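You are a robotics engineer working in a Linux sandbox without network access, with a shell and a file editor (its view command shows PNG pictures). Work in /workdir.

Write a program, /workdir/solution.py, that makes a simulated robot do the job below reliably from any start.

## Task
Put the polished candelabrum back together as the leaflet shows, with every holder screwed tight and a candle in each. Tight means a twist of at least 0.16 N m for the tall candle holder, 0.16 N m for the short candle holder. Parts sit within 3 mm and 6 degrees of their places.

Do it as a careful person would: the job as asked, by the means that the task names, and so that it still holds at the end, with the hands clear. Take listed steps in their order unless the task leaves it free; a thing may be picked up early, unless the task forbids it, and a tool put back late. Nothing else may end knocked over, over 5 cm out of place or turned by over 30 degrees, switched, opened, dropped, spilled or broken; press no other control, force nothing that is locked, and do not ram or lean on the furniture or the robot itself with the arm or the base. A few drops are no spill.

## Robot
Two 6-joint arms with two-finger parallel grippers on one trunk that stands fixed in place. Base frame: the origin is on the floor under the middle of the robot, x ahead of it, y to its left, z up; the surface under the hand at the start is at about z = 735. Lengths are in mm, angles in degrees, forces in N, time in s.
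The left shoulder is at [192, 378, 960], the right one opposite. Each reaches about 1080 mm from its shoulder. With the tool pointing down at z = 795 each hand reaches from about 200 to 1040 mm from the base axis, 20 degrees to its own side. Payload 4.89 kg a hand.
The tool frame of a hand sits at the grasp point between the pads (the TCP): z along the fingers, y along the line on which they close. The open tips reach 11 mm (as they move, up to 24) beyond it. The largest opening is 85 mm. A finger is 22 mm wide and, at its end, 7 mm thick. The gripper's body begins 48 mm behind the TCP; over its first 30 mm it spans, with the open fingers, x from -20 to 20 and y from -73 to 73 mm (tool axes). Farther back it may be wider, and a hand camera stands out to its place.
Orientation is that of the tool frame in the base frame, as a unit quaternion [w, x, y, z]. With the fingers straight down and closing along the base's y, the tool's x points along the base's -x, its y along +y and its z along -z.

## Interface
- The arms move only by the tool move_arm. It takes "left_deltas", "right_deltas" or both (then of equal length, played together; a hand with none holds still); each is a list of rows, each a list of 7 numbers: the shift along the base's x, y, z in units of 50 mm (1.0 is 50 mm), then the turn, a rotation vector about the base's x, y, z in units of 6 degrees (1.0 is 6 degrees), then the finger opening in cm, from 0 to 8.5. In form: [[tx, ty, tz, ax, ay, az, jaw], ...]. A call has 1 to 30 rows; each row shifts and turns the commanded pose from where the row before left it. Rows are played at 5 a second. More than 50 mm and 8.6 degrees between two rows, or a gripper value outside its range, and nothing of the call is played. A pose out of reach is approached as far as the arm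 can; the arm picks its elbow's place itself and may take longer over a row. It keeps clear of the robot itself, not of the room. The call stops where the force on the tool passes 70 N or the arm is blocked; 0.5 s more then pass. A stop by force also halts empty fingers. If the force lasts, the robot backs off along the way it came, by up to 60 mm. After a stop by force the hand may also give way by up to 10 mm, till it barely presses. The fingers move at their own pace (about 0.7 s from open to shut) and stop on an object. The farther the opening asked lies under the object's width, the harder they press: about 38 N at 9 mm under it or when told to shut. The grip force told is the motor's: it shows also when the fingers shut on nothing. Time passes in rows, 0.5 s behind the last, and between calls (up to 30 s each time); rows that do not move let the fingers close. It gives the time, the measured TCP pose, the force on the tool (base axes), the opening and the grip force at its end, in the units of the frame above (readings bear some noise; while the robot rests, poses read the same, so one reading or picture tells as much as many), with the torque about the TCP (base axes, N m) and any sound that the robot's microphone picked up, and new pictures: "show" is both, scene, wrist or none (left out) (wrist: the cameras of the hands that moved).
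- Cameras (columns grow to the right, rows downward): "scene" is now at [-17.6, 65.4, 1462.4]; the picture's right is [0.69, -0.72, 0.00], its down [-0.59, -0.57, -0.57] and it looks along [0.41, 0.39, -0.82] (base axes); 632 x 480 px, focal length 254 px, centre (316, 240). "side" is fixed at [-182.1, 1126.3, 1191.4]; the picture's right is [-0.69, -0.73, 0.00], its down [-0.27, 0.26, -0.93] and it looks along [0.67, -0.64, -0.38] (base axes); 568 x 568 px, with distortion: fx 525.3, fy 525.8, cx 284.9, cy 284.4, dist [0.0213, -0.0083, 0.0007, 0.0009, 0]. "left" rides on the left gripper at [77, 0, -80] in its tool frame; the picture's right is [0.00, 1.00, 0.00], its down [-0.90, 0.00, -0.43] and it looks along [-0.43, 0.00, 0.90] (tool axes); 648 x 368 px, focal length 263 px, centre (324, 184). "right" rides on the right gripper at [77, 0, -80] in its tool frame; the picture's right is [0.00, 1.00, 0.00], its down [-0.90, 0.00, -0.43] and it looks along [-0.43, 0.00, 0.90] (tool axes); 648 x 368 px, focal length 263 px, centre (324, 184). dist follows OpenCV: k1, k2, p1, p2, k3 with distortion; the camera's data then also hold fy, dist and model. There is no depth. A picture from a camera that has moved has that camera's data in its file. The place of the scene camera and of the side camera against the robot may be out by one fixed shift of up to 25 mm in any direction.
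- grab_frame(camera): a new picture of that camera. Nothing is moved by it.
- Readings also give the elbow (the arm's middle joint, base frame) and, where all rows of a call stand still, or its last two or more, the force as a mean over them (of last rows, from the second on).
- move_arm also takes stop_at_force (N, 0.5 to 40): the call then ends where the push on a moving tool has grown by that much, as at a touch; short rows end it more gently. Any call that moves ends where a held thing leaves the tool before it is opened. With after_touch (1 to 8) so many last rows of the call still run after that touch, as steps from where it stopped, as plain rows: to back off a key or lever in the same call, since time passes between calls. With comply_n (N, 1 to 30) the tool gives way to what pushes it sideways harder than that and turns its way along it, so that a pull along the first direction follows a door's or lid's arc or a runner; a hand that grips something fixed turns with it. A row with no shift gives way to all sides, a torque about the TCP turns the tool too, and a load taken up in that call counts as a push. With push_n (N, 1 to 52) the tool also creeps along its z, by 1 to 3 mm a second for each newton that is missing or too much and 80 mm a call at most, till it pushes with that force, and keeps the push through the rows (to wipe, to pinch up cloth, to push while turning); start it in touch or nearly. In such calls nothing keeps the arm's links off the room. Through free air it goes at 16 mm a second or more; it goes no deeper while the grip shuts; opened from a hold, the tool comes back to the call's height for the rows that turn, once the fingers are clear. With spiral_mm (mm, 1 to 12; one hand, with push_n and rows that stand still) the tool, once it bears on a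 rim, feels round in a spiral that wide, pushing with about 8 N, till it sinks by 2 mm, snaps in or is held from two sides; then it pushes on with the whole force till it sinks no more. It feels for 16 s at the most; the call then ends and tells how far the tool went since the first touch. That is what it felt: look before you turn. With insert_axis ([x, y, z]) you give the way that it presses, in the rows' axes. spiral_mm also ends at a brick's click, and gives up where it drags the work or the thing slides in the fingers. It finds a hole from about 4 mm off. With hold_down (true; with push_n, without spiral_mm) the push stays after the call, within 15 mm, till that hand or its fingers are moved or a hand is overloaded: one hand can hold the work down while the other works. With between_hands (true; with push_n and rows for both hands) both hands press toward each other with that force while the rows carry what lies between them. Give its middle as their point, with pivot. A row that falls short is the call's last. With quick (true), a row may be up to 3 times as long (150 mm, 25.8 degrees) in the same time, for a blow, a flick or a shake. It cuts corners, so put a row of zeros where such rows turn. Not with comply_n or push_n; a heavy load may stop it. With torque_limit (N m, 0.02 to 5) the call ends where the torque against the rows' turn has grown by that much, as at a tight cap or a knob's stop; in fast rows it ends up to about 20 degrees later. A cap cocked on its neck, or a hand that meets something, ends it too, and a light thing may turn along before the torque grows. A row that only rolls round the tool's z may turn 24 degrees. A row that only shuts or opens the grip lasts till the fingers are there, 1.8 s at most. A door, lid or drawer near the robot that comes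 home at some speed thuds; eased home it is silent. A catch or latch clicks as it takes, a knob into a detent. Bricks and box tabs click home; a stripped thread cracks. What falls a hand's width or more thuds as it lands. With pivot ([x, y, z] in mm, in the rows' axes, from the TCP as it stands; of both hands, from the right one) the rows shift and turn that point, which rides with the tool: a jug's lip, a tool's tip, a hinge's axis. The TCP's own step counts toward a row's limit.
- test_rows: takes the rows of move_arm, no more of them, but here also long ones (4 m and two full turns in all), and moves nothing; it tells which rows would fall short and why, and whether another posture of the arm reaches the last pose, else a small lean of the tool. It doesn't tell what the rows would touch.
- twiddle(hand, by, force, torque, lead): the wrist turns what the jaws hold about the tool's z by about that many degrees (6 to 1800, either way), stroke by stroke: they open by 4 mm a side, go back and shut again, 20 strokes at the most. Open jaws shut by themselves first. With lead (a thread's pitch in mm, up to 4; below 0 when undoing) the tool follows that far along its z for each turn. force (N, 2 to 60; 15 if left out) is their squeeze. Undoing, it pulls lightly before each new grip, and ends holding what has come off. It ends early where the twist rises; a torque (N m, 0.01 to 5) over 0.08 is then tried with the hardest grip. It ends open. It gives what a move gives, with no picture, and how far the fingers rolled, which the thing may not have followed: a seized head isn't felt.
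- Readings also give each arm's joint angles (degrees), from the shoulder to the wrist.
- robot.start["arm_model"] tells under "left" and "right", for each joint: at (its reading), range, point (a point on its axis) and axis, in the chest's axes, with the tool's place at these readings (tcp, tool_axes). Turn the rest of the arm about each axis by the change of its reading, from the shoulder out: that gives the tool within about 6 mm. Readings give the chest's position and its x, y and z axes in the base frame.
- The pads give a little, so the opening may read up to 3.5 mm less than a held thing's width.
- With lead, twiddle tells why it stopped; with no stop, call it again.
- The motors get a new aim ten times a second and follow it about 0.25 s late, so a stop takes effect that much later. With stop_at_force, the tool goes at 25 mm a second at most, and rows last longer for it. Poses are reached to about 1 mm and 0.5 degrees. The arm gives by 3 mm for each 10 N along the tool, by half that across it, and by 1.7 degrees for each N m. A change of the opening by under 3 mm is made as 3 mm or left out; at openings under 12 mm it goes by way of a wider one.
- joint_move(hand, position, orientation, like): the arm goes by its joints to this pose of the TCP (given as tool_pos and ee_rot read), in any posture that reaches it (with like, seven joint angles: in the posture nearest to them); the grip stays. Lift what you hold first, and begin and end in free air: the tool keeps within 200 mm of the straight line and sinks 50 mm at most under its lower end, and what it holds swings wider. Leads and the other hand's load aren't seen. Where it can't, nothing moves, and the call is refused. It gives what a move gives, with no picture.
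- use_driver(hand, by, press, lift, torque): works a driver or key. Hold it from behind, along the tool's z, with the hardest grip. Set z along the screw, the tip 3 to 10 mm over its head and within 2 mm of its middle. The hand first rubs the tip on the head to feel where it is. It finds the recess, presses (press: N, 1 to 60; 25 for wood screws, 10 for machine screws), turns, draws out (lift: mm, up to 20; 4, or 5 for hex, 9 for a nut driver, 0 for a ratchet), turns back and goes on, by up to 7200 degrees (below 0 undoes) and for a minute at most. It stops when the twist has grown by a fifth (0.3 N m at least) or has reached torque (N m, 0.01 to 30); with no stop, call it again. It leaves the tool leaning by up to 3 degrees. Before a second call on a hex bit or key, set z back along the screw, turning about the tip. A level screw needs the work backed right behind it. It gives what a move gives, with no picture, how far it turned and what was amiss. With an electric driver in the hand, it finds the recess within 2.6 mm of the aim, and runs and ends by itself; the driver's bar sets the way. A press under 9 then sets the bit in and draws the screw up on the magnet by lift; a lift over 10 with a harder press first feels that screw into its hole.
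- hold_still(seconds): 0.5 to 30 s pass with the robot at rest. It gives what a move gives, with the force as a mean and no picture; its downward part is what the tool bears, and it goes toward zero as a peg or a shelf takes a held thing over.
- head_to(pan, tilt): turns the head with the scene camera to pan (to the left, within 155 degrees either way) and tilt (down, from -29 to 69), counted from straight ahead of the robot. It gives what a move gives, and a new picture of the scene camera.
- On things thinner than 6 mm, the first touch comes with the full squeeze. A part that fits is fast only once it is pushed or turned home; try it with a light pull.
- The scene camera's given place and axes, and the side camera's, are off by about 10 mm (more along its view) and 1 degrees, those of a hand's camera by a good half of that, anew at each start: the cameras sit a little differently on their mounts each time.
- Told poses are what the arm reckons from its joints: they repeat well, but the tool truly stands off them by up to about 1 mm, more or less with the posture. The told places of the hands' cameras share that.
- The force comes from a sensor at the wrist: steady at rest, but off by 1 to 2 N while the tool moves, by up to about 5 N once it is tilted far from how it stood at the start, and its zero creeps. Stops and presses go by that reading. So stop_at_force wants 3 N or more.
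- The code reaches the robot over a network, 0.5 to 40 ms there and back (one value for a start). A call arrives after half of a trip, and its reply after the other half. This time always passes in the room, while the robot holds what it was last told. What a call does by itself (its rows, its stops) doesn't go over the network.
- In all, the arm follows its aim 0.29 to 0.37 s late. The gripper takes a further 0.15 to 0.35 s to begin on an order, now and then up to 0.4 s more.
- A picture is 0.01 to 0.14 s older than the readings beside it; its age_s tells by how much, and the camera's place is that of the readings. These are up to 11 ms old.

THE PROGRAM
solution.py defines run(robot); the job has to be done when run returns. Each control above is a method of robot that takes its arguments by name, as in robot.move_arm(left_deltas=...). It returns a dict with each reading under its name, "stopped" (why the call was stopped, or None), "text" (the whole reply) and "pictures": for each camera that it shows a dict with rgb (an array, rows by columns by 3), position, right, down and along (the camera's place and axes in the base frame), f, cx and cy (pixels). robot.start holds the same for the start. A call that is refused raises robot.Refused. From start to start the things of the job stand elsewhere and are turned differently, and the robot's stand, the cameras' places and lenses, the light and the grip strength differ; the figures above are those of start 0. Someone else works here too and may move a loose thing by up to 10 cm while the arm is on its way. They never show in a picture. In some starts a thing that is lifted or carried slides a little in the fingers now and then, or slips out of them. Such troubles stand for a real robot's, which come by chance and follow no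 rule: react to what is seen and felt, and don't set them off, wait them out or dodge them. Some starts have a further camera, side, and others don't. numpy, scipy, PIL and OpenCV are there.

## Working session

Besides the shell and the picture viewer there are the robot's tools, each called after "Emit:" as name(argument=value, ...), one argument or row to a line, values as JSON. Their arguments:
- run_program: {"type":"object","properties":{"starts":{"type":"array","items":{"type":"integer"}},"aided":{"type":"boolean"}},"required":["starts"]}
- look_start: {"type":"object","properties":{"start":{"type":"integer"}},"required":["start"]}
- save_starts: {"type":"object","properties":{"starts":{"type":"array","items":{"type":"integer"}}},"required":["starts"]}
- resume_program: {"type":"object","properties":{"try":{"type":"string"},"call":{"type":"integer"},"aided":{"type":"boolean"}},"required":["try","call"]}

Start 0 reads:
time_s: 0.0
left_tool_pos: [318.4, 791.9, 996.7]
left_ee_rot: [0.0, 0.0, 1.0, 0.0]
left_contact_force: [0.0, 0.0, 0.0]
left_moment: [0.0, 0.0, 0.0]
left_grip_width: 85.2
left_grasp_force: 0.1
left_joint angles: [-72.4, -4.3, 0.0, 116.0, 111.7, 90.0, -72.3]
left_elbow: [57.0, 388.1, 1384.0]
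right_tool_pos: [465.8, 89.4, 1040.6]
right_ee_rot: [0.0, -0.001, 1.0, 0.001]
right_contact_force: [0.0, 0.0, 0.0]
right_moment: [0.0, 0.0, 0.0]
right_grip_width: 85.2
right_grasp_force: 0.0
right_joint angles: [39.5, 21.0, 0.0, 80.0, 101.0, 89.9, 39.5]
right_elbow: [173.1, -318.0, 1357.0]
chest position: [-0.1, -0.0, 960.0]
chest axes: [[1.0, 0.0, 0.0], [0.0, 1.0, 0.0], [0.0, 0.0, 1.0]]
head pan, tilt: [43.7, 55.2]
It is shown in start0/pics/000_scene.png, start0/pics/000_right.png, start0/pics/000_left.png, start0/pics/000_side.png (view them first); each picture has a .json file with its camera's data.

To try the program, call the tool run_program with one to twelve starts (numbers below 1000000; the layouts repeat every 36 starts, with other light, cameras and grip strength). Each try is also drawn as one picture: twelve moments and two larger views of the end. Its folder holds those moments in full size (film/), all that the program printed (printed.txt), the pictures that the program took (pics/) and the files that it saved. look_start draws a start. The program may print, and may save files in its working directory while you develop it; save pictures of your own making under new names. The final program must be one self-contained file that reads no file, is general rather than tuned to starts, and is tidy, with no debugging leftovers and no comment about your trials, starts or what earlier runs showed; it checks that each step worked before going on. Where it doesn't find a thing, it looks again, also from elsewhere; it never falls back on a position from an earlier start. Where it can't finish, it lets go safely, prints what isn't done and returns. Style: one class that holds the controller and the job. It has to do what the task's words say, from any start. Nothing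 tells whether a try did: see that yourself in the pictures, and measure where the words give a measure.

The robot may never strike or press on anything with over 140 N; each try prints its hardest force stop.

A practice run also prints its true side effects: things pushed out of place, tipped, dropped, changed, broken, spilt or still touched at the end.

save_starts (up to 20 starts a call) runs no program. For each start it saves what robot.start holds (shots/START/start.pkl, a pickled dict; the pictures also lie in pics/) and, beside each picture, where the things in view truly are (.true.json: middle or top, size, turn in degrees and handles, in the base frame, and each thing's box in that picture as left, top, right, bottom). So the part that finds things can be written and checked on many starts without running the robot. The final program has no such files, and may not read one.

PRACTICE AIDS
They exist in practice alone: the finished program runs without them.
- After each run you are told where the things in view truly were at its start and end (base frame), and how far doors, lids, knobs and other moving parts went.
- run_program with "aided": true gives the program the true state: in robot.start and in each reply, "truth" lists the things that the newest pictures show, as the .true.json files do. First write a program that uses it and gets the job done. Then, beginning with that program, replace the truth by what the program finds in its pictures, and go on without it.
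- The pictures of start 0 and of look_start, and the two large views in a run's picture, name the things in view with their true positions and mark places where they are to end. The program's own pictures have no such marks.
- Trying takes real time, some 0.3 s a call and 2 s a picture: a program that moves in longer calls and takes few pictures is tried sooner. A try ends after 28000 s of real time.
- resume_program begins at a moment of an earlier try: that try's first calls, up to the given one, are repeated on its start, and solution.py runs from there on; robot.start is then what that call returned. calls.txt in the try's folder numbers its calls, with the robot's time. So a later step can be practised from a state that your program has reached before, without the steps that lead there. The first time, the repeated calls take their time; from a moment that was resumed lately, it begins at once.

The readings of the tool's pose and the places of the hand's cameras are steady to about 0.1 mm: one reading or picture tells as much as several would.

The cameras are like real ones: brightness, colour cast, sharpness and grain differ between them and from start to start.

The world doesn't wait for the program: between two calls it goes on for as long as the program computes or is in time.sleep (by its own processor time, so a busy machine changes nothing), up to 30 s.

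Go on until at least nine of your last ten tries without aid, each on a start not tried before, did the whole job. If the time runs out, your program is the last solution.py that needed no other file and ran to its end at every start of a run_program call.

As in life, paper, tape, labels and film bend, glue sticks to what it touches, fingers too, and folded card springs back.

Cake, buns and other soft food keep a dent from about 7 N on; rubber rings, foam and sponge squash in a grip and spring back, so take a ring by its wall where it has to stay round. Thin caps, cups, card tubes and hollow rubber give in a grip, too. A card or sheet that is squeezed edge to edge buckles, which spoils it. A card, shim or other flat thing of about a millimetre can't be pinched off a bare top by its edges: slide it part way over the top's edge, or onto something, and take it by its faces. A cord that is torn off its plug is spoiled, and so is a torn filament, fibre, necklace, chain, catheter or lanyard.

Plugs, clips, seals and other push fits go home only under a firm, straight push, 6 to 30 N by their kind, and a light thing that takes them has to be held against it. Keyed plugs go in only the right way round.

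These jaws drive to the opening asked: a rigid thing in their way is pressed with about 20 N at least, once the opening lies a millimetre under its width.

```bash
cd /workdir; ls -laR . | head -60; cat start0/pics/*.json; nproc; free -g; python3 -c "import cv2, scipy, numpy, sys; print(cv2.__version__, scipy.__version__, numpy.__version__, sys.version)"
```

```text
.:
total 16
drwxr-xr-x  4 agent agent 4096 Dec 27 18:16 .
drwxr-xr-x 22 root  root  4096 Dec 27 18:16 ..
drwxr-xr-x  2 agent agent 4096 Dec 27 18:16 pics
drwxr-xr-x  3 agent agent 4096 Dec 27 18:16 start0

./pics:
total 8
drwxr-xr-x 2 agent agent 4096 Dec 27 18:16 .
drwxr-xr-x 4 agent agent 4096 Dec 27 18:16 ..

./start0:
total 12
drwxr-xr-x 3 agent agent 4096 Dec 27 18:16 .
drwxr-xr-x 4 agent agent 4096 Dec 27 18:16 ..
drwxr-xr-x 2 agent agent 4096 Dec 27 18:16 pics

./start0/pics:
total 1732
drwxr-xr-x 2 agent agent   4096 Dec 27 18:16 .
drwxr-xr-x 3 agent agent   4096 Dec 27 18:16 ..
-rw-r--r-- 1 agent agent    195 Jan  1  1970 000_left.json
-rw-r--r-- 1 agent agent 366215 Jan  1  1970 000_left.png
-rw-r--r-- 1 agent agent    193 Jan  1  1970 000_right.json
-rw-r--r-- 1 agent agent 378870 Jan  1  1970 000_right.png
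-rw-r--r-- 1 agent agent    193 Jan  1  1970 000_scene.json
-rw-r--r-- 1 agent agent 474359 Jan  1  1970 000_scene.png
-rw-r--r-- 1 agent agent    275 Jan  1  1970 000_side.json
-rw-r--r-- 1 agent agent 521091 Jan  1  1970 000_side.png
{"position": [241.7, 791.5, 1076.9], "right": [-0.0006, 1.0, -0.0005], "down": [0.9026, 0.0007, 0.4305], "along": [0.4305, -0.0002, -0.9026], "f": 262.7, "cx": 324.0, "cy": 184.0, "age_s": 0.024}{"position": [389.1, 88.7, 1121.0], "right": [-0.0006, 1.0, 0.0015], "down": [0.9025, -0.0001, 0.4307], "along": [0.4307, 0.0016, -0.9025], "f": 262.7, "cx": 324.0, "cy": 184.0, "age_s": 0.017}{"position": [-17.6, 65.4, 1462.4], "right": [0.691, -0.7228, 0.0], "down": [-0.5939, -0.5677, -0.5701], "along": [0.4121, 0.3939, -0.8216], "f": 254.0, "cx": 316.0, "cy": 240.0, "age_s": 0.02}{"position": [-182.1, 1126.3, 1191.4], "right": [-0.687, -0.7267, 0.0], "down": [-0.2744, 0.2594, -0.926], "along": [0.6729, -0.6361, -0.3776], "f": 525.3, "cx": 284.9, "cy": 284.4, "fy": 525.8, "dist": [0.0213, -0.0083, 0.0007, 0.0009, 0], "model": "radial", "age_s": 0.024}2
               total        used        free      shared  buff/cache   available
Mem:               3           0           3           0           0           3
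Swap:              0           0           0
4.12.0 1.16.1 2.3.5 3.13.15 (main, Aug  5 2026, 12:25:43) [GCC 15.3.0]
```

View /workdir/start0/pics/000_scene.png

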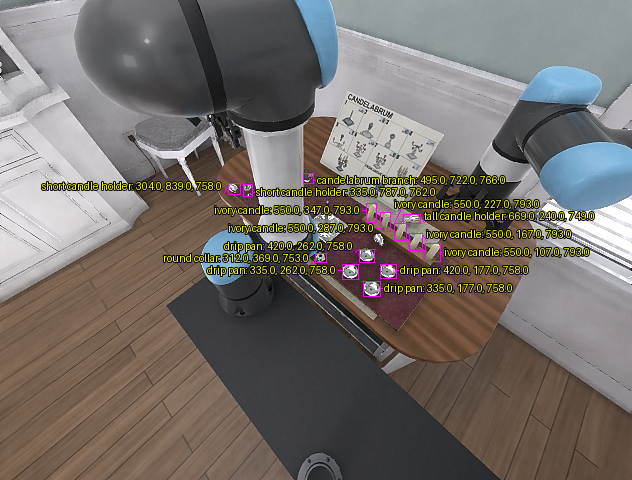

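View /workdir/start0/pics/000_right.png

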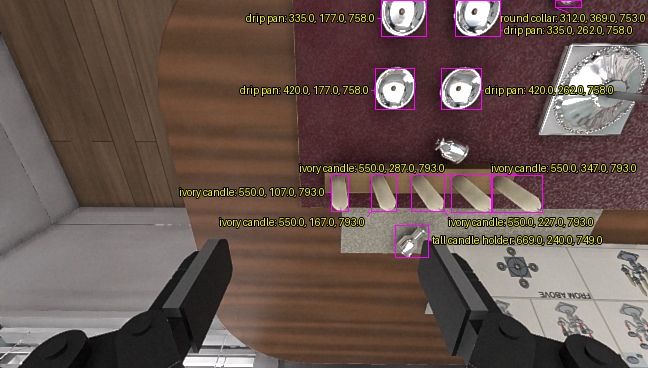

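View /workdir/start0/pics/000_left.png

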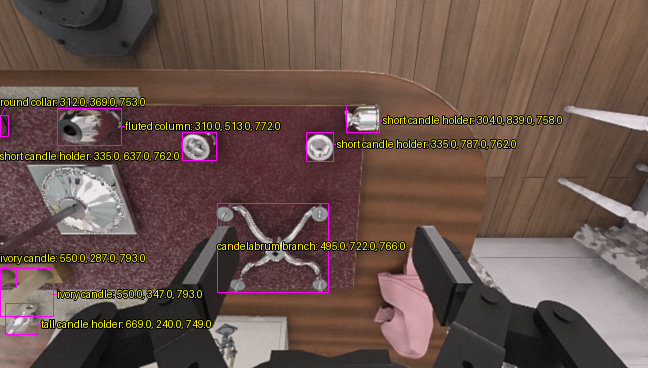

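View /workdir/start0/pics/000_side.png

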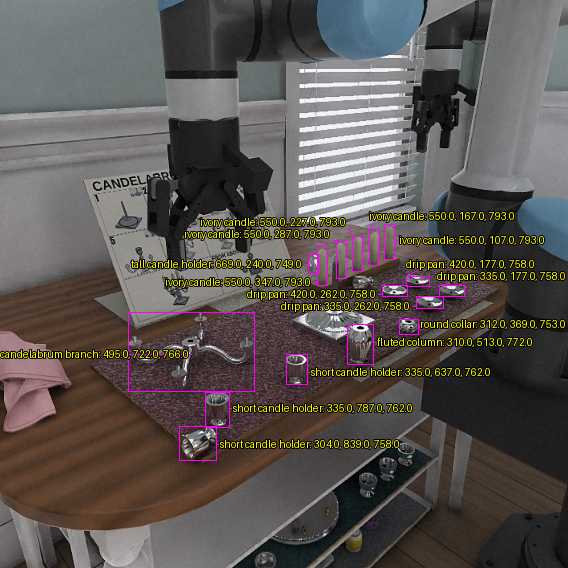

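Emit:
save_starts(
  starts=[0,1,2,3,4,5,6,7,8,9,10,11,12,13,14,15,16,17,18,19],
)

```text
shots/0: start.pkl, pics/000_scene.true.json, pics/000_right.true.json, pics/000_left.true.json, pics/000_side.true.json
shots/1: start.pkl, pics/000_scene.true.json, pics/000_right.true.json, pics/000_left.true.json, pics/000_side.true.json
shots/2: start.pkl, pics/000_scene.true.json, pics/000_right.true.json, pics/000_left.true.json, pics/000_side.true.json
shots/3: start.pkl, pics/000_scene.true.json, pics/000_right.true.json, pics/000_left.true.json, pics/000_side.true.json
shots/4: start.pkl, pics/000_scene.true.json, pics/000_right.true.json, pics/000_left.true.json, pics/000_side.true.json
shots/5: start.pkl, pics/000_scene.true.json, pics/000_right.true.json, pics/000_left.true.json, pics/000_side.true.json
shots/6: start.pkl, pics/000_scene.true.json, pics/000_right.true.json, pics/000_left.true.json, pics/000_side.true.json
shots/7: start.pkl, pics/000_scene.true.json, pics/000_right.true.json, pics/000_left.true.json, pics/000_side.true.json
shots/8: start.pkl, pics/000_scene.true.json, pics/000_right.true.json, pics/000_left.true.json, pics/000_side.true.json
shots/9: start.pkl, pics/000_scene.true.json, pics/000_right.true.json, pics/000_left.true.json, pics/000_side.true.json
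shots/10: start.pkl, pics/000_scene.true.json, pics/000_right.true.json, pics/000_left.true.json, pics/000_side.true.json
shots/11: start.pkl, pics/000_scene.true.json, pics/000_right.true.json, pics/000_left.true.json, pics/000_side.true.json
shots/12: start.pkl, pics/000_scene.true.json, pics/000_right.true.json, pics/000_left.true.json, pics/000_side.true.json
shots/13: start.pkl, pics/000_scene.true.json, pics/000_right.true.json, pics/000_left.true.json, pics/000_side.true.json
shots/14: start.pkl, pics/000_scene.true.json, pics/000_right.true.json, pics/000_left.true.json, pics/000_side.true.json
shots/15: start.pkl, pics/000_scene.true.json, pics/000_right.true.json, pics/000_left.true.json, pics/000_side.true.json
shots/16: start.pkl, pics/000_scene.true.json, pics/000_right.true.json, pics/000_left.true.json, pics/000_side.true.json
shots/17: start.pkl, pics/000_scene.true.json, pics/000_right.true.json, pics/000_left.true.json, pics/000_side.true.json
shots/18: start.pkl, pics/000_scene.true.json, pics/000_right.true.json, pics/000_left.true.json, pics/000_side.true.json
shots/19: start.pkl, pics/000_scene.true.json, pics/000_right.true.json, pics/000_left.true.json, pics/000_side.true.json
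```

Emit:
look_start(
  start=1,
)

```text
time_s: 0.0
left_tool_pos: [592.0, 257.6, 1071.4]
left_ee_rot: [0.0, 0.0, 1.0, 0.0]
left_contact_force: [0.0, 0.0, 0.0]
left_moment: [0.0, 0.0, 0.0]
left_grip_width: 85.2
left_grasp_force: 0.1
left_joint angles: [3.0, 7.3, 0.0, 92.7, 100.0, 90.0, 3.0]
left_elbow: [112.9, 410.0, 1381.8]
right_tool_pos: [648.7, -252.3, 1037.3]
right_ee_rot: [0.0, 0.0, 1.0, 0.0]
right_contact_force: [0.0, 0.0, 0.0]
right_moment: [0.0, 0.0, 0.0]
right_grip_width: 85.2
right_grasp_force: 0.1
right_joint angles: [3.3, 15.8, 0.0, 87.4, 103.2, 90.0, 3.3]
right_elbow: [175.1, -405.8, 1368.9]
chest position: [0.1, -0.1, 960.1]
chest axes: [[1.0, 0.0, 0.0], [0.0, 1.0, 0.0], [0.0, 0.0, 1.0]]
head pan, tilt: [-0.3, 47.8]
pictures: runs/002_start1/pics/000_scene.png, runs/002_start1/pics/000_right.png, runs/002_start1/pics/000_left.png, runs/002_start1/pics/000_side.png
```

Emit:
save_starts(
  starts=[20,21,22,23,24,25,26,27,28,29,30,31,32,33,34,35],
)

```text
shots/20: start.pkl, pics/000_scene.true.json, pics/000_right.true.json, pics/000_left.true.json, pics/000_side.true.json
shots/21: start.pkl, pics/000_scene.true.json, pics/000_right.true.json, pics/000_left.true.json, pics/000_side.true.json
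shots/22: start.pkl, pics/000_scene.true.json, pics/000_right.true.json, pics/000_left.true.json, pics/000_side.true.json
shots/23: start.pkl, pics/000_scene.true.json, pics/000_right.true.json, pics/000_left.true.json, pics/000_side.true.json
shots/24: start.pkl, pics/000_scene.true.json, pics/000_right.true.json, pics/000_left.true.json, pics/000_side.true.json
shots/25: start.pkl, pics/000_scene.true.json, pics/000_right.true.json, pics/000_left.true.json, pics/000_side.true.json
shots/26: start.pkl, pics/000_scene.true.json, pics/000_right.true.json, pics/000_left.true.json, pics/000_side.true.json
shots/27: start.pkl, pics/000_scene.true.json, pics/000_right.true.json, pics/000_left.true.json, pics/000_side.true.json
shots/28: start.pkl, pics/000_scene.true.json, pics/000_right.true.json, pics/000_left.true.json, pics/000_side.true.json
shots/29: start.pkl, pics/000_scene.true.json, pics/000_right.true.json, pics/000_left.true.json, pics/000_side.true.json
shots/30: start.pkl, pics/000_scene.true.json, pics/000_right.true.json, pics/000_left.true.json, pics/000_side.true.json
shots/31: start.pkl, pics/000_scene.true.json, pics/000_right.true.json, pics/000_left.true.json, pics/000_side.true.json
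shots/32: start.pkl, pics/000_scene.true.json, pics/000_right.true.json, pics/000_left.true.json, pics/000_side.true.json
shots/33: start.pkl, pics/000_scene.true.json, pics/000_right.true.json, pics/000_left.true.json, pics/000_side.true.json
shots/34: start.pkl, pics/000_scene.true.json, pics/000_right.true.json, pics/000_left.true.json, pics/000_side.true.json
shots/35: start.pkl, pics/000_scene.true.json, pics/000_right.true.json, pics/000_left.true.json, pics/000_side.true.json
```

```bash
cd /workdir; ls shots/0 shots/0/pics; cat shots/0/pics/000_scene.true.json; echo; cat shots/0/pics/000_left.true.json; python3 -c "
import pickle
s=pickle.load(open('shots/0/start.pkl','rb'))
for k,v in s.items():
    if k!='pictures': print(k,':',v)
print({k:{a:(b if a!='rgb' else b.shape) for a,b in v.items()} for k,v in s['pictures'].items()})
"
```

```text
shots/0:
pics
start.pkl

shots/0/pics:
000_left.json
000_left.png
000_left.true.json
000_right.json
000_right.png
000_right.true.json
000_scene.json
000_scene.png
000_scene.true.json
000_side.json
000_side.png
000_side.true.json
{"time_s": 0.0, "things": [{"name": "fluted column", "centre": [310.0, 513.0, 772.0], "size": [42.0, 40.0, 58.0], "yaw": -16.0, "tilt": 0, "foot_top_z": [743.0, 801.0]}, {"name": "round collar", "centre": [312.0, 369.0, 753.0], "size": [35.0, 33.0, 20.0], "yaw": 10.0, "tilt": 0, "foot_top_z": [743.0, 763.0], "box": [315, 253, 326, 262]}, {"name": "candelabrum branch", "centre": [495.0, 722.0, 766.0], "size": [206.0, 206.0, 50.0], "yaw": -45.0, "tilt": 0, "foot_top_z": [741.0, 791.0], "box": [303, 173, 313, 183]}, {"name": "drip pan", "centre": [335.0, 262.0, 758.0], "size": [50.0, 50.0, 10.0], "yaw": -90.0, "tilt": 0, "foot_top_z": [753.0, 763.0], "box": [342, 264, 358, 279]}, {"name": "drip pan",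 "centre": [335.0, 177.0, 758.0], "size": [50.0, 50.0, 10.0], "yaw": -90.0, "tilt": 0, "foot_top_z": [753.0, 763.0], "box": [363, 281, 380, 296]}, {"name": "drip pan", "centre": [420.0, 262.0, 758.0], "size": [50.0, 50.0, 10.0], "yaw": -90.0, "tilt": 0, "foot_top_z": [753.0, 763.0], "box": [359, 249, 374, 262]}, {"name": "drip pan", "centre": [420.0, 177.0, 758.0], "size": [50.0, 50.0, 10.0], "yaw": -90.0, "tilt": 0, "foot_top_z": [753.0, 763.0], "box": [380, 264, 396, 278]}, {"name": "ivory candle", "centre": [550.0, 347.0, 793.0], "size": [21.0, 21.0, 100.0], "yaw": -90.0, "tilt": 0, "foot_top_z": [743.0, 843.0], "box": [366, 203, 376, 222]}, {"name": "ivory candle", "centre": [550.0, 287.0, 793.0], "size": [21.0, 21.0, 100.0], "yaw": -90.0, "tilt": 0, "foot_top_z": [743.0, 843.0], "box": [380, 212, 390, 231]}, {"name": "ivory candle", "centre": [550.0, 227.0, 793.0], "size": [21.0, 21.0, 100.0], "yaw": -90.0, "tilt": 0, "foot_top_z": [743.0, 843.0], "box": [394, 223, 406, 240]}, {"name": "ivory candle", "centre": [550.0, 167.0, 793.0], "size": [21.0, 21.0, 100.0], "yaw": -90.0, "tilt": 0, "foot_top_z": [743.0, 843.0], "box": [409, 233, 422, 250]}, {"name": "ivory candle", "centre": [550.0, 107.0, 793.0], "size": [21.0, 21.0, 100.0], "yaw": -90.0, "tilt": 0, "foot_top_z": [743.0, 843.0], "box": [425, 243, 440, 261]}, {"name": "tall candle holder", "centre": [669.0, 240.0, 749.0], "size": [31.0, 31.0, 52.0], "yaw": 140.0, "tilt": 82, "foot_top_z": [730.0, 768.0], "box": [403, 214, 420, 223]}, {"name": "short candle holder", "centre": [335.0, 637.0, 762.0], "size": [31.0, 31.0, 38.0], "yaw": 0.0, "tilt": 0, "foot_top_z": [743.0, 781.0]}, {"name": "short candle holder", "centre": [304.0, 839.0, 758.0], "size": [31.0, 31.0, 38.0], "yaw": -170.0, "tilt": 89, "foot_top_z": [739.0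, 776.0], "box": [228, 183, 240, 194]}, {"name": "short candle holder", "centre": [335.0, 787.0, 762.0], "size": [31.0, 31.0, 38.0], "yaw": 0.0, "tilt": 0, "foot_top_z": [743.0, 781.0], "box": [243, 184, 252, 196]}]}
{"time_s": 0.0, "things": [{"name": "fluted column", "centre": [310.0, 513.0, 772.0], "size": [42.0, 40.0, 58.0], "yaw": -16.0, "tilt": 0, "foot_top_z": [743.0, 801.0], "box": [57, 108, 121, 145]}, {"name": "round collar", "centre": [312.0, 369.0, 753.0], "size": [35.0, 33.0, 20.0], "yaw": 10.0, "tilt": 0, "foot_top_z": [743.0, 763.0], "box": [0, 115, 8, 136]}, {"name": "candelabrum branch", "centre": [495.0, 722.0, 766.0], "size": [206.0, 206.0, 50.0], "yaw": -45.0, "tilt": 0, "foot_top_z": [741.0, 791.0], "box": [217, 203, 328, 292]}, {"name": "drip pan", "centre": [335.0, 262.0, 758.0], "size": [50.0, 50.0, 10.0], "yaw": -90.0, "tilt": 0, "foot_top_z": [753.0, 763.0]}, {"name": "drip pan", "centre": [335.0, 177.0, 758.0], "size": [50.0, 50.0, 10.0], "yaw": -90.0, "tilt": 0, "foot_top_z": [753.0, 763.0]}, {"name": "drip pan", "centre": [420.0, 262.0, 758.0], "size": [50.0, 50.0, 10.0], "yaw": -90.0, "tilt": 0, "foot_top_z": [753.0, 763.0]}, {"name": "drip pan", "centre": [420.0, 177.0, 758.0], "size": [50.0, 50.0, 10.0], "yaw": -90.0, "tilt": 0, "foot_top_z": [753.0, 763.0]}, {"name": "ivory candle", "centre": [550.0, 347.0, 793.0], "size": [21.0, 21.0, 100.0], "yaw": -90.0, "tilt": 0, "foot_top_z": [743.0, 843.0], "box": [0, 268, 53, 316]}, {"name": "ivory candle", "centre": [550.0, 287.0, 793.0], "size": [21.0, 21.0, 100.0], "yaw": -90.0, "tilt": 0, "foot_top_z": [743.0, 843.0], "box": [0, 268, 16, 287]}, {"name": "ivory candle", "centre": [550.0, 227.0, 793.0], "size": [21.0, 21.0, 100.0], "yaw": -90.0, "tilt": 0, "foot_top_z": [743.0, 843.0]}, {"name":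 "ivory candle", "centre": [550.0, 167.0, 793.0], "size": [21.0, 21.0, 100.0], "yaw": -90.0, "tilt": 0, "foot_top_z": [743.0, 843.0]}, {"name": "ivory candle", "centre": [550.0, 107.0, 793.0], "size": [21.0, 21.0, 100.0], "yaw": -90.0, "tilt": 0, "foot_top_z": [743.0, 843.0]}, {"name": "tall candle holder", "centre": [669.0, 240.0, 749.0], "size": [31.0, 31.0, 52.0], "yaw": 140.0, "tilt": 82, "foot_top_z": [730.0, 768.0], "box": [5, 303, 37, 334]}, {"name": "short candle holder", "centre": [335.0, 637.0, 762.0], "size": [31.0, 31.0, 38.0], "yaw": 0.0, "tilt": 0, "foot_top_z": [743.0, 781.0], "box": [182, 132, 216, 160]}, {"name": "short candle holder", "centre": [304.0, 839.0, 758.0], "size": [31.0, 31.0, 38.0], "yaw": -170.0, "tilt": 89, "foot_top_z": [739.0, 776.0], "box": [346, 105, 379, 132]}, {"name": "short candle holder", "centre": [335.0, 787.0, 762.0], "size": [31.0, 31.0, 38.0], "yaw": 0.0, "tilt": 0, "foot_top_z": [743.0, 781.0], "box": [306, 132, 333, 161]}]}stopped : None
text : time_s: 0.0
left_tool_pos: [318.4, 791.9, 996.7]
left_ee_rot: [0.0, 0.0, 1.0, 0.0]
left_contact_force: [0.0, 0.0, 0.0]
left_moment: [0.0, 0.0, 0.0]
left_grip_width: 85.2
left_grasp_force: 0.1
left_joint angles: [-72.4, -4.3, 0.0, 116.0, 111.7, 90.0, -72.3]
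left_elbow: [57.0, 388.1, 1384.0]
right_tool_pos: [465.8, 89.4, 1040.6]
right_ee_rot: [0.0, -0.001, 1.0, 0.001]
right_contact_force: [0.0, 0.0, 0.0]
right_moment: [0.0, 0.0, 0.0]
right_grip_width: 85.2
right_grasp_force: 0.0
right_joint angles: [39.5, 21.0, 0.0, 80.0, 101.0, 89.9, 39.5]
right_elbow: [173.1, -318.0, 1357.0]
chest position: [-0.1, -0.0, 960.0]
chest axes: [[1.0, 0.0, 0.0], [0.0, 1.0, 0.0], [0.0, 0.0, 1.0]]
head pan, tilt: [43.7, 55.2]
time_s : 0.0
left_tool_pos : [318.4, 791.9, 996.7]
left_ee_rot : [0.0, 0.0, 1.0, 0.0]
left_contact_force : [0.0, 0.0, 0.0]
left_moment : [0.0, 0.0, 0.0]
left_grip_width : 85.2
left_grasp_force : 0.1
left_joint angles : [-72.4, -4.3, 0.0, 116.0, 111.7, 90.0, -72.3]
left_elbow : [57.0, 388.1, 1384.0]
right_tool_pos : [465.8, 89.4, 1040.6]
right_ee_rot : [0.0, -0.001, 1.0, 0.001]
right_contact_force : [0.0, 0.0, 0.0]
right_moment : [0.0, 0.0, 0.0]
right_grip_width : 85.2
right_grasp_force : 0.0
right_joint angles : [39.5, 21.0, 0.0, 80.0, 101.0, 89.9, 39.5]
right_elbow : [173.1, -318.0, 1357.0]
chest position : [-0.1, -0.0, 960.0]
chest axes : [[1.0, 0.0, 0.0], [0.0, 1.0, 0.0], [0.0, 0.0, 1.0]]
head pan, tilt : [43.7, 55.2]
arm_model : {'left': {'at': [-72.36, -4.28, 0.0, 115.99, 111.74, 90.04, -72.32], 'range': [[-170.0, 170.0], [-95.0, 112.0], [0.0, 0.0], [2.0, 164.0], [-66.0, 273.0], [-170.0, 170.0], [-175.0, 175.0]], 'point': [[60.0, 420.0, 0.0], [191.5, 378.2, 0.0], [191.5, 378.2, 0.0], [57.1, 387.7, 423.8], [167.4, 734.7, 278.8], [288.4, 696.3, 278.8], [318.7, 791.6, 178.8]], 'axis': [[0.0, 0.0, -1.0], [-0.953, 0.303, 0.0], [0.0, 0.0, 0.0], [-0.953, 0.303, 0.0], [0.953, -0.303, 0.0], [0.303, 0.953, 0.0005], [0.0005, -0.0007, 1.0]], 'slides': [False, False, False, False, False, False, False], 'tcp': [318.6, 791.7, 36.8], 'tool_axes':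 [[-1.0, -0.0008, 0.0005], [-0.0008, 1.0, 0.0007], [-0.0005, 0.0007, -1.0]]}, 'right': {'at': [39.54, 20.98, 0.0, 79.95, 101.01, 89.88, 39.49], 'range': [[-170.0, 170.0], [-95.0, 112.0], [0.0, 0.0], [2.0, 164.0], [-66.0, 273.0], [-170.0, 170.0], [-175.0, 175.0]], 'point': [[60.0, -420.0, 0.0], [-27.9, -313.6, 0.0], [-27.9, -313.6, 0.0], [172.9, -317.7, 396.8], [469.7, -72.7, 322.5], [388.8, 25.2, 322.5], [465.9, 89.1, 222.6]], 'axis': [[0.0, 0.0, 1.0], [-0.6366, 0.7712, 0.0], [0.0, 0.0, 0.0], [-0.6366, 0.7712, 0.0], [0.6366, -0.7712, 0.0], [-0.7712, -0.6366, -0.0015], [-0.0003, 0.0026, -1.0]], 'slides': [False, False, False, False, False, False, False], 'tcp': [465.9, 89.5, 80.6], 'tool_axes': [[-1.0, -0.0009, 0.0003], [-0.0009, 1.0, 0.0026], [-0.0003, 0.0026, -1.0]]}}
{'scene': {'position': array([ -17.6,   65.4, 1462.4]), 'right': array([ 0.691 , -0.7228,  0.    ]), 'down': array([-0.5939, -0.5677, -0.5701]), 'along': array([ 0.4121,  0.3939, -0.8216]), 'f': 254.0, 'cx': 316.0, 'cy': 240.0, 'age_s': 0.02, 'rgb': (480, 632, 3)}, 'right': {'position': array([ 389.1,   88.7, 1121. ]), 'right': array([-6.0e-04,  1.0e+00,  1.5e-03]), 'down': array([ 9.025e-01, -1.000e-04,  4.307e-01]), 'along': array([ 0.4307,  0.0016, -0.9025]), 'f': 262.7, 'cx': 324.0, 'cy': 184.0, 'age_s': 0.017, 'rgb': (368, 648, 3)}, 'left': {'position': array([ 241.7,  791.5, 1076.9]), 'right': array([-6.e-04,  1.e+00, -5.e-04]), 'down': array([9.026e-01, 7.000e-04, 4.305e-01]), 'along': array([ 4.305e-01, -2.000e-04, -9.026e-01]), 'f': 262.7, 'cx': 324.0, 'cy': 184.0, 'age_s': 0.024, 'rgb': (368, 648, 3)}, 'side': {'position': array([-182.1, 1126.3, 1191.4]), 'right': array([-0.687 , -0.7267,  0.    ]), 'down': array([-0.2744,  0.2594, -0.926 ]), 'along': array([ 0.6729, -0.6361, -0.3776]), 'f': 525.3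, 'cx': 284.9, 'cy': 284.4, 'fy': 525.8, 'dist': array([ 0.0213, -0.0083,  0.0007,  0.0009,  0.    ]), 'model': 'radial', 'age_s': 0.024, 'rgb': (568, 568, 3)}}
```

View /workdir/runs/002_start1/pics/000_scene.png

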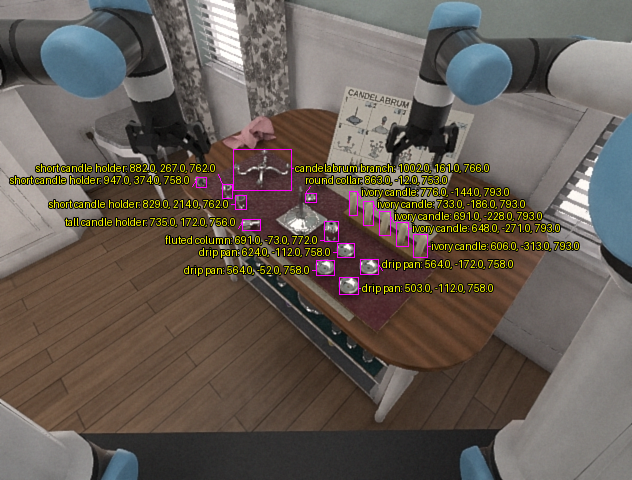

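```bash
cd /workdir; cat > tab.py <<'E'
import json,glob,pickle
for s in range(36):
    th={}
    for f in glob.glob(f'shots/{s}/pics/*.true.json'):
        for t in json.load(open(f))['things']:
            th[(t['name'],tuple(t['centre']))]=t
    st=pickle.load(open(f'shots/{s}/start.pkl','rb'))
    print('---',s,st['left_tool_pos'],st['right_tool_pos'],st['head pan, tilt'],list(st['pictures']), st['chest position'])
    for k in sorted(th):
        t=th[k]
        print('   ',t['name'],t['centre'],t['size'],t['yaw'],t['tilt'],t['foot_top_z'], {a:b for a,b in t.items() if a not in('name','centre','size','yaw','tilt','foot_top_z','box')} or '')
E
python3 tab.py > tab.txt; head -130 tab.txt; grep -- --- tab.txt
```

```text
--- 0 [318.4, 791.9, 996.7] [465.8, 89.4, 1040.6] [43.7, 55.2] ['scene', 'right', 'left', 'side'] [-0.1, -0.0, 960.0]
    candelabrum branch [495.0, 722.0, 766.0] [206.0, 206.0, 50.0] -45.0 0 [741.0, 791.0] 
    drip pan [335.0, 177.0, 758.0] [50.0, 50.0, 10.0] -90.0 0 [753.0, 763.0] 
    drip pan [335.0, 262.0, 758.0] [50.0, 50.0, 10.0] -90.0 0 [753.0, 763.0] 
    drip pan [420.0, 177.0, 758.0] [50.0, 50.0, 10.0] -90.0 0 [753.0, 763.0] 
    drip pan [420.0, 262.0, 758.0] [50.0, 50.0, 10.0] -90.0 0 [753.0, 763.0] 
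    fluted column [310.0, 513.0, 772.0] [42.0, 40.0, 58.0] -16.0 0 [743.0, 801.0] 
    ivory candle [550.0, 107.0, 793.0] [21.0, 21.0, 100.0] -90.0 0 [743.0, 843.0] 
    ivory candle [550.0, 167.0, 793.0] [21.0, 21.0, 100.0] -90.0 0 [743.0, 843.0] 
    ivory candle [550.0, 227.0, 793.0] [21.0, 21.0, 100.0] -90.0 0 [743.0, 843.0] 
    ivory candle [550.0, 287.0, 793.0] [21.0, 21.0, 100.0] -90.0 0 [743.0, 843.0] 
    ivory candle [550.0, 347.0, 793.0] [21.0, 21.0, 100.0] -90.0 0 [743.0, 843.0] 
    round collar [312.0, 369.0, 753.0] [35.0, 33.0, 20.0] 10.0 0 [743.0, 763.0] 
    short candle holder [304.0, 839.0, 758.0] [31.0, 31.0, 38.0] -170.0 89 [739.0, 776.0] 
    short candle holder [335.0, 637.0, 762.0] [31.0, 31.0, 38.0] 0.0 0 [743.0, 781.0] 
    short candle holder [335.0, 787.0, 762.0] [31.0, 31.0, 38.0] 0.0 0 [743.0, 781.0] 
    tall candle holder [669.0, 240.0, 749.0] [31.0, 31.0, 52.0] 140.0 82 [730.0, 768.0] 
--- 1 [592.0, 257.6, 1071.4] [648.7, -252.3, 1037.3] [-0.3, 47.8] ['scene', 'right', 'left', 'side'] [0.1, -0.1, 960.1]
    candelabrum branch [1002.0, 161.0, 766.0] [206.0, 206.0, 50.0] -90.0 0 [741.0, 791.0] 
    drip pan [503.0, -112.0, 758.0] [50.0, 50.0, 10.0] -135.0 0 [753.0, 763.0] 
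    drip pan [564.0, -172.0, 758.0] [50.0, 50.0, 10.0] -135.0 0 [753.0, 763.0] 
    drip pan [564.0, -52.0, 758.0] [50.0, 50.0, 10.0] -135.0 0 [753.0, 763.0] 
    drip pan [624.0, -112.0, 758.0] [50.0, 50.0, 10.0] -135.0 0 [753.0, 763.0] 
    fluted column [691.0, -73.0, 772.0] [42.0, 40.0, 58.0] 75.0 0 [743.0, 801.0] 
    ivory candle [606.0, -313.0, 793.0] [21.0, 21.0, 100.0] -135.0 0 [743.0, 843.0] 
    ivory candle [648.0, -271.0, 793.0] [21.0, 21.0, 100.0] -135.0 0 [743.0, 843.0] 
    ivory candle [691.0, -228.0, 793.0] [21.0, 21.0, 100.0] -135.0 0 [743.0, 843.0] 
    ivory candle [733.0, -186.0, 793.0] [21.0, 21.0, 100.0] -135.0 0 [743.0, 843.0] 
    ivory candle [776.0, -144.0, 793.0] [21.0, 21.0, 100.0] -135.0 0 [743.0, 843.0] 
    round collar [863.0, -12.0, 753.0] [35.0, 33.0, 20.0] -29.0 0 [743.0, 763.0] 
    short candle holder [829.0, 214.0, 762.0] [31.0, 31.0, 38.0] -45.0 0 [743.0, 781.0] 
    short candle holder [882.0, 267.0, 762.0] [31.0, 31.0, 38.0] -45.0 0 [743.0, 781.0] 
    short candle holder [947.0, 374.0, 758.0] [31.0, 31.0, 38.0] 34.0 73 [737.0, 778.0] 
    tall candle holder [735.0, 172.0, 756.0] [31.0, 31.0, 52.0] -141.0 83 [734.0, 779.0] 
--- 2 [641.7, 81.9, 1012.4] [610.1, -491.9, 1082.0] [-6.6, 46.9] ['scene', 'right', 'left', 'side'] [0.2, -0.2, 960.1]
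    candelabrum branch [1015.0, -14.0, 766.0] [206.0, 206.0, 50.0] -48.0 0 [741.0, 791.0] 
    drip pan [504.0, -182.0, 758.0] [50.0, 50.0, 10.0] -135.0 0 [753.0, 763.0] 
    drip pan [564.0, -242.0, 758.0] [50.0, 50.0, 10.0] -135.0 0 [753.0, 763.0] 
    drip pan [564.0, -122.0, 758.0] [50.0, 50.0, 10.0] -135.0 0 [753.0, 763.0] 
    drip pan [624.0, -182.0, 758.0] [50.0, 50.0, 10.0] -135.0 0 [753.0, 763.0] 
    fluted column [675.0, 14.0, 772.0] [42.0, 40.0, 58.0] -166.0 0 [743.0, 801.0] 
    ivory candle [606.0, -384.0, 793.0] [21.0, 21.0, 100.0] -135.0 0 [743.0, 843.0] 
    ivory candle [649.0, -341.0, 793.0] [21.0, 21.0, 100.0] -135.0 0 [743.0, 843.0] 
    ivory candle [691.0, -299.0, 793.0] [21.0, 21.0, 100.0] -135.0 0 [743.0, 843.0] 
    ivory candle [733.0, -256.0, 793.0] [21.0, 21.0, 100.0] -135.0 0 [743.0, 843.0] 
    ivory candle [776.0, -214.0, 793.0] [21.0, 21.0, 100.0] -135.0 0 [743.0, 843.0] 
    round collar [862.0, -157.0, 753.0] [35.0, 33.0, 20.0] -87.0 0 [743.0, 763.0] 
    short candle holder [872.0, 85.0, 758.0] [31.0, 31.0, 38.0] 167.0 87 [741.0, 774.0] 
    short candle holder [875.0, 167.0, 758.0] [31.0, 31.0, 38.0] 140.0 87 [738.0, 777.0] 
    short candle holder [876.0, 239.0, 758.0] [31.0, 31.0, 38.0] 44.0 90 [738.0, 777.0] 
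    tall candle holder [622.0, -292.0, 757.0] [31.0, 31.0, 52.0] 14.0 81 [732.0, 781.0] 
--- 3 [629.3, 235.8, 1061.5] [653.6, -270.7, 1044.1] [-1.3, 54.3] ['scene', 'right', 'left', 'side'] [0.1, 0.0, 960.0]
    candelabrum branch [909.0, 146.0, 766.0] [206.0, 206.0, 50.0] 144.0 0 [741.0, 791.0] 
    drip pan [397.0, -147.0, 758.0] [50.0, 50.0, 10.0] -135.0 0 [753.0, 763.0] 
    drip pan [458.0, -207.0, 758.0] [50.0, 50.0, 10.0] -135.0 0 [753.0, 763.0] 
    drip pan [458.0, -87.0, 758.0] [50.0, 50.0, 10.0] -135.0 0 [753.0, 763.0] 
    drip pan [518.0, -147.0, 758.0] [50.0, 50.0, 10.0] -135.0 0 [753.0, 763.0] 
    fluted column [626.0, 141.0, 772.0] [42.0, 40.0, 58.0] 90.0 0 [743.0, 801.0] 
    ivory candle [500.0, -348.0, 793.0] [21.0, 21.0, 100.0] -135.0 0 [743.0, 843.0] 
    ivory candle [542.0, -306.0, 793.0] [21.0, 21.0, 100.0] -135.0 0 [743.0, 843.0] 
    ivory candle [585.0, -264.0, 793.0] [21.0, 21.0, 100.0] -135.0 0 [743.0, 843.0] 
    ivory candle [627.0, -221.0, 793.0] [21.0, 21.0, 100.0] -135.0 0 [743.0, 843.0] 
    ivory candle [670.0, -179.0, 793.0] [21.0, 21.0, 100.0] -135.0 0 [743.0, 843.0] 
    round collar [628.0, -292.0, 753.0] [35.0, 33.0, 20.0] 85.0 0 [743.0, 763.0] 
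    short candle holder [763.0, 62.0, 758.0] [31.0, 31.0, 38.0] 37.0 87 [738.0, 777.0] 
    short candle holder [776.0, 232.0, 762.0] [31.0, 31.0, 38.0] -45.0 0 [743.0, 781.0] 
    short candle holder [780.0, 331.0, 754.0] [31.0, 31.0, 38.0] 148.0 0 [735.0, 773.0] 
    tall candle holder [801.0, -201.0, 749.0] [31.0, 31.0, 52.0] 50.0 81 [725.0, 773.0] 
--- 4 [613.2, 319.3, 1033.3] [646.3, -222.8, 1058.0] [-1.9, 46.3] ['scene', 'right', 'left', 'side'] [0.0, -0.2, 960.0]
    candelabrum branch [1080.0, 121.0, 766.0] [206.0, 206.0, 50.0] 37.0 0 [741.0, 791.0] 
    drip pan [539.0, -147.0, 758.0] [50.0, 50.0, 10.0] -135.0 0 [753.0, 763.0] 
    drip pan [599.0, -207.0, 758.0] [50.0, 50.0, 10.0] -135.0 0 [753.0, 763.0] 
    drip pan [599.0, -87.0, 758.0] [50.0, 50.0, 10.0] -135.0 0 [753.0, 763.0] 
    drip pan [659.0, -147.0, 758.0] [50.0, 50.0, 10.0] -135.0 0 [753.0, 763.0] 
    fluted column [858.0, 57.0, 772.0] [42.0, 40.0, 58.0] 3.0 0 [743.0, 801.0] 
    ivory candle [641.0, -348.0, 793.0] [21.0, 21.0, 100.0] -135.0 0 [743.0, 843.0] 
    ivory candle [684.0, -306.0, 793.0] [21.0, 21.0, 100.0] -135.0 0 [743.0, 843.0] 
    ivory candle [726.0, -263.0, 793.0] [21.0, 21.0, 100.0] -135.0 0 [743.0, 843.0] 
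    ivory candle [769.0, -221.0, 793.0] [21.0, 21.0, 100.0] -135.0 0 [743.0, 843.0] 
    ivory candle [811.0, -179.0, 793.0] [21.0, 21.0, 100.0] -135.0 0 [743.0, 843.0] 
    round collar [730.0, 50.0, 753.0] [35.0, 33.0, 20.0] -90.0 0 [743.0, 763.0] 
    short candle holder [832.0, 149.0, 758.0] [31.0, 31.0, 38.0] 130.0 87 [738.0, 778.0] 
    short candle holder [921.0, 283.0, 758.0] [31.0, 31.0, 38.0] 115.0 87 [738.0, 777.0] 
    short candle holder [935.0, 192.0, 758.0] [31.0, 31.0, 38.0] 155.0 87 [739.0, 776.0] 
    tall candle holder [757.0, 148.0, 752.0] [31.0, 31.0, 52.0] 144.0 93 [735.0, 769.0] 
--- 5 [533.9, 172.5, 1053.4] [522.9, -390.9, 1095.2] [3.3, 48.7] ['scene', 'right', 'left', 'side'] [-0.1, -0.1, 959.9]
    candelabrum branch [824.0, 207.0, 766.0] [206.0, 206.0, 50.0] 104.0 0 [741.0, 791.0] 
    drip pan [585.0, -323.0, 758.0] [50.0, 50.0, 10.0] -90.0 0 [753.0, 763.0] 
    drip pan [585.0, -238.0, 758.0] [50.0, 50.0, 10.0] -90.0 0 [753.0, 763.0] 
    drip pan [670.0, -323.0, 758.0] [50.0, 50.0, 10.0] -90.0 0 [753.0, 763.0] 
    drip pan [670.0, -238.0, 758.0] [50.0, 50.0, 10.0] -90.0 0 [753.0, 763.0] 
    fluted column [564.0, 11.0, 772.0] [42.0, 40.0, 58.0] 80.0 0 [743.0, 801.0] 
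    ivory candle [800.0, -393.0, 793.0] [21.0, 21.0, 100.0] -90.0 0 [743.0, 843.0] 
    ivory candle [800.0, -333.0, 793.0] [21.0, 21.0, 100.0] -90.0 0 [743.0, 843.0] 
    ivory candle [800.0, -273.0, 793.0] [21.0, 21.0, 100.0] -90.0 0 [743.0, 843.0] 
    ivory candle [800.0, -213.0, 793.0] [21.0, 21.0, 100.0] -90.0 0 [743.0, 843.0] 
    ivory candle [800.0, -153.0, 793.0] [21.0, 21.0, 100.0] -90.0 0 [743.0, 843.0] 
    round collar [920.0, -220.0, 745.0] [35.0, 33.0, 20.0] 63.0 0 [735.0, 755.0] 
    short candle holder [583.0, 332.0, 758.0] [31.0, 31.0, 38.0] -121.0 87 [738.0, 777.0] 
    short candle holder [624.0, 99.0, 758.0] [31.0, 31.0, 38.0] 81.0 87 [737.0, 778.0] 
    short candle holder [637.0, 254.0, 758.0] [31.0, 31.0, 38.0] 151.0 87 [738.0, 777.0] 
    tall candle holder [586.0, -153.0, 757.0] [31.0, 31.0, 52.0] -123.0 81 [733.0, 781.0] 
--- 6 [687.5, 319.4, 1031.1] [621.8, -207.2, 1013.9] [2.5, 48.3] ['scene', 'right', 'left', 'side'] [-0.2, -0.1, 959.9]
    candelabrum branch [967.0, 196.0, 766.0] [206.0, 206.0, 50.0] -90.0 0 [741.0, 791.0] 
    drip pan [468.0, -76.0, 758.0] [50.0, 50.0, 10.0] -135.0 0 [753.0, 763.0] 
    drip pan [528.0, -136.0, 758.0] [50.0, 50.0, 10.0] -135.0 0 [753.0, 763.0] 
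    drip pan [528.0, -16.0, 758.0] [50.0, 50.0, 10.0] -135.0 0 [753.0, 763.0] 
    drip pan [588.0, -76.0, 758.0] [50.0, 50.0, 10.0] -135.0 0 [753.0, 763.0] 
    fluted column [626.0, 2.0, 772.0] [42.0, 40.0, 58.0] -120.0 0 [743.0, 801.0] 
    ivory candle [571.0, -278.0, 793.0] [21.0, 21.0, 100.0] -135.0 0 [743.0, 843.0] 
    ivory candle [613.0, -235.0, 793.0] [21.0, 21.0, 100.0] -135.0 0 [743.0, 843.0] 
    ivory candle [655.0, -193.0, 793.0] [21.0, 21.0, 100.0] -135.0 0 [743.0, 843.0] 
    ivory candle [698.0, -151.0, 793.0] [21.0, 21.0, 100.0] -135.0 0 [743.0, 843.0] 
    ivory candle [740.0, -108.0, 793.0] [21.0, 21.0, 100.0] -135.0 0 [743.0, 843.0] 
    round collar [658.0, 203.0, 745.0] [35.0, 33.0, 20.0] -165.0 0 [735.0, 755.0] 
    short candle holder [759.0, 271.0, 758.0] [31.0, 31.0, 38.0] -178.0 91 [738.0, 777.0] 
    short candle holder [823.0, 329.0, 758.0] [31.0, 31.0, 38.0] 117.0 69 [736.0, 779.0] 
    short candle holder [899.0, 355.0, 762.0] [31.0, 31.0, 38.0] -45.0 0 [743.0, 781.0] 
    tall candle holder [666.0, -66.0, 757.0] [31.0, 31.0, 52.0] 139.0 81 [732.0, 781.0] 
--- 7 [428.1, 632.6, 1013.9] [471.5, 51.8, 1088.3] [34.5, 46.9] ['scene', 'right', 'left', 'side'] [-0.1, -0.1, 960.0]
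    candelabrum branch [640.0, 580.0, 766.0] [206.0, 206.0, 50.0] -128.0 0 [741.0, 791.0] 
    drip pan [435.0, 77.0, 758.0] [50.0, 50.0, 10.0] -90.0 0 [753.0, 763.0] 
    drip pan [435.0, 162.0, 758.0] [50.0, 50.0, 10.0] -90.0 0 [753.0, 763.0] 
    drip pan [520.0, 77.0, 758.0] [50.0, 50.0, 10.0] -90.0 0 [753.0, 763.0] 
    drip pan [520.0, 162.0, 758.0] [50.0, 50.0, 10.0] -90.0 0 [753.0, 763.0] 
    fluted column [732.0, 297.0, 764.0] [42.0, 40.0, 58.0] -170.0 0 [735.0, 793.0] 
    ivory candle [650.0, 7.0, 793.0] [21.0, 21.0, 100.0] -90.0 0 [743.0, 843.0] 
    ivory candle [650.0, 67.0, 793.0] [21.0, 21.0, 100.0] -90.0 0 [743.0, 843.0] 
    ivory candle [650.0, 127.0, 793.0] [21.0, 21.0, 100.0] -90.0 0 [743.0, 843.0] 
    ivory candle [650.0, 187.0, 793.0] [21.0, 21.0, 100.0] -90.0 0 [743.0, 843.0] 
--- 0 [318.4, 791.9, 996.7] [465.8, 89.4, 1040.6] [43.7, 55.2] ['scene', 'right', 'left', 'side'] [-0.1, -0.0, 960.0]
--- 1 [592.0, 257.6, 1071.4] [648.7, -252.3, 1037.3] [-0.3, 47.8] ['scene', 'right', 'left', 'side'] [0.1, -0.1, 960.1]
--- 2 [641.7, 81.9, 1012.4] [610.1, -491.9, 1082.0] [-6.6, 46.9] ['scene', 'right', 'left', 'side'] [0.2, -0.2, 960.1]
--- 3 [629.3, 235.8, 1061.5] [653.6, -270.7, 1044.1] [-1.3, 54.3] ['scene', 'right', 'left', 'side'] [0.1, 0.0, 960.0]
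--- 4 [613.2, 319.3, 1033.3] [646.3, -222.8, 1058.0] [-1.9, 46.3] ['scene', 'right', 'left', 'side'] [0.0, -0.2, 960.0]
--- 5 [533.9, 172.5, 1053.4] [522.9, -390.9, 1095.2] [3.3, 48.7] ['scene', 'right', 'left', 'side'] [-0.1, -0.1, 959.9]
--- 6 [687.5, 319.4, 1031.1] [621.8, -207.2, 1013.9] [2.5, 48.3] ['scene', 'right', 'left', 'side'] [-0.2, -0.1, 959.9]
--- 7 [428.1, 632.6, 1013.9] [471.5, 51.8, 1088.3] [34.5, 46.9] ['scene', 'right', 'left', 'side'] [-0.1, -0.1, 960.0]
--- 8 [396.2, 547.7, 1078.2] [464.7, 92.5, 1000.4] [31.6, 51.6] ['scene', 'right', 'left', 'side'] [0.1, -0.0, 960.0]
--- 9 [611.9, 161.5, 1034.5] [561.7, -242.4, 1045.0] [-3.2, 49.2] ['scene', 'right', 'left', 'side'] [0.0, -0.0, 959.9]
--- 10 [536.3, 163.3, 1086.8] [621.4, -294.7, 1049.3] [-2.0, 49.0] ['scene', 'right', 'left', 'side'] [0.1, -0.2, 959.9]
--- 11 [522.9, 202.0, 1051.0] [528.5, -186.4, 1035.4] [-2.0, 48.5] ['scene', 'right', 'left', 'side'] [0.0, 0.0, 959.9]
--- 12 [542.4, 141.2, 1046.4] [580.9, -354.0, 1032.1] [-3.3, 46.1] ['scene', 'right', 'left', 'side'] [0.1, -0.1, 960.0]
--- 13 [602.0, 324.0, 1013.5] [624.8, -152.3, 1017.4] [16.7, 46.3] ['scene', 'right', 'left', 'side'] [-0.1, 0.2, 960.1]
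--- 14 [401.4, 511.6, 1091.3] [466.0, 88.9, 1039.1] [38.7, 52.1] ['scene', 'right', 'left', 'side'] [0.1, 0.1, 960.1]
--- 15 [669.2, 201.7, 1049.8] [555.5, -351.3, 1068.7] [-5.1, 49.8] ['scene', 'right', 'left', 'side'] [0.1, -0.0, 960.1]
--- 16 [537.0, 160.4, 1020.7] [557.0, -260.5, 1039.1] [-3.4, 50.3] ['scene', 'right', 'left', 'side'] [0.1, 0.0, 959.8]
--- 17 [393.4, 513.5, 1078.8] [473.4, 32.5, 1000.5] [37.9, 54.2] ['scene', 'right', 'left', 'side'] [-0.0, -0.1, 960.0]
--- 18 [463.4, 522.6, 992.2] [560.6, 23.1, 1000.6] [23.8, 49.7] ['scene', 'right', 'left', 'side'] [0.1, 0.0, 959.9]
--- 19 [696.2, 400.1, 1002.1] [530.6, -179.2, 1019.0] [3.6, 50.6] ['scene', 'right', 'left', 'side'] [0.1, -0.0, 959.9]
--- 20 [525.6, 194.7, 1017.1] [525.0, -196.8, 1056.2] [-3.2, 49.9] ['scene', 'right', 'left', 'side'] [0.0, -0.0, 960.0]
--- 21 [522.7, 305.2, 1008.7] [584.9, -155.3, 1055.8] [6.2, 50.9] ['scene', 'right', 'left', 'side'] [0.0, -0.1, 960.1]
--- 22 [407.6, 434.2, 1050.1] [466.4, 84.7, 1040.8] [32.2, 52.2] ['scene', 'right', 'left', 'side'] [-0.1, -0.0, 960.1]
--- 23 [647.8, 194.6, 993.8] [603.3, -328.8, 1012.0] [2.0, 50.3] ['scene', 'right', 'left', 'side'] [0.0, -0.1, 959.9]
--- 24 [542.9, 139.1, 1003.1] [682.6, -329.3, 995.5] [-5.3, 50.0] ['scene', 'right', 'left', 'side'] [0.2, 0.2, 960.1]
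--- 25 [643.3, 183.2, 1023.8] [567.7, -350.4, 1075.5] [-4.2, 48.7] ['scene', 'right', 'left', 'side'] [0.0, -0.3, 960.0]
--- 26 [487.5, 528.0, 1065.3] [471.1, 50.1, 1069.4] [37.7, 52.8] ['scene', 'right', 'left', 'side'] [-0.0, -0.0, 960.1]
--- 27 [432.4, 480.7, 1081.9] [466.6, 82.1, 1008.0] [35.5, 53.4] ['scene', 'right', 'left', 'side'] [-0.0, 0.0, 959.9]
--- 28 [649.7, 247.7, 1019.0] [591.7, -218.2, 996.3] [-2.6, 48.6] ['scene', 'right', 'left', 'side'] [0.3, -0.1, 960.0]
--- 29 [551.1, 101.4, 1095.0] [597.3, -336.8, 1025.3] [-6.8, 38.6] ['scene', 'right', 'left', 'side'] [0.1, 0.0, 959.9]
--- 30 [639.9, 303.5, 1013.8] [589.3, -249.3, 1035.5] [4.5, 49.7] ['scene', 'right', 'left', 'side'] [-0.2, -0.1, 960.2]
--- 31 [414.3, 532.1, 995.6] [559.6, 18.6, 1062.9] [39.6, 52.1] ['scene', 'right', 'left', 'side'] [0.1, -0.1, 959.8]
--- 32 [558.1, 543.7, 1020.6] [467.6, 75.1, 1024.2] [28.1, 50.1] ['scene', 'right', 'left', 'side'] [0.1, -0.1, 960.1]
--- 33 [557.4, 59.5, 1046.8] [530.4, -372.5, 1093.0] [-13.3, 48.6] ['scene', 'right', 'left', 'side'] [0.0, 0.0, 960.0]
--- 34 [397.8, 509.7, 1064.0] [473.3, 31.2, 1079.0] [27.9, 50.1] ['scene', 'right', 'left', 'side'] [0.1, -0.1, 959.8]
--- 35 [591.7, 154.7, 1066.1] [601.1, -361.1, 1062.1] [-2.1, 47.3] ['scene', 'right', 'left', 'side'] [0.1, -0.0, 960.0]
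```

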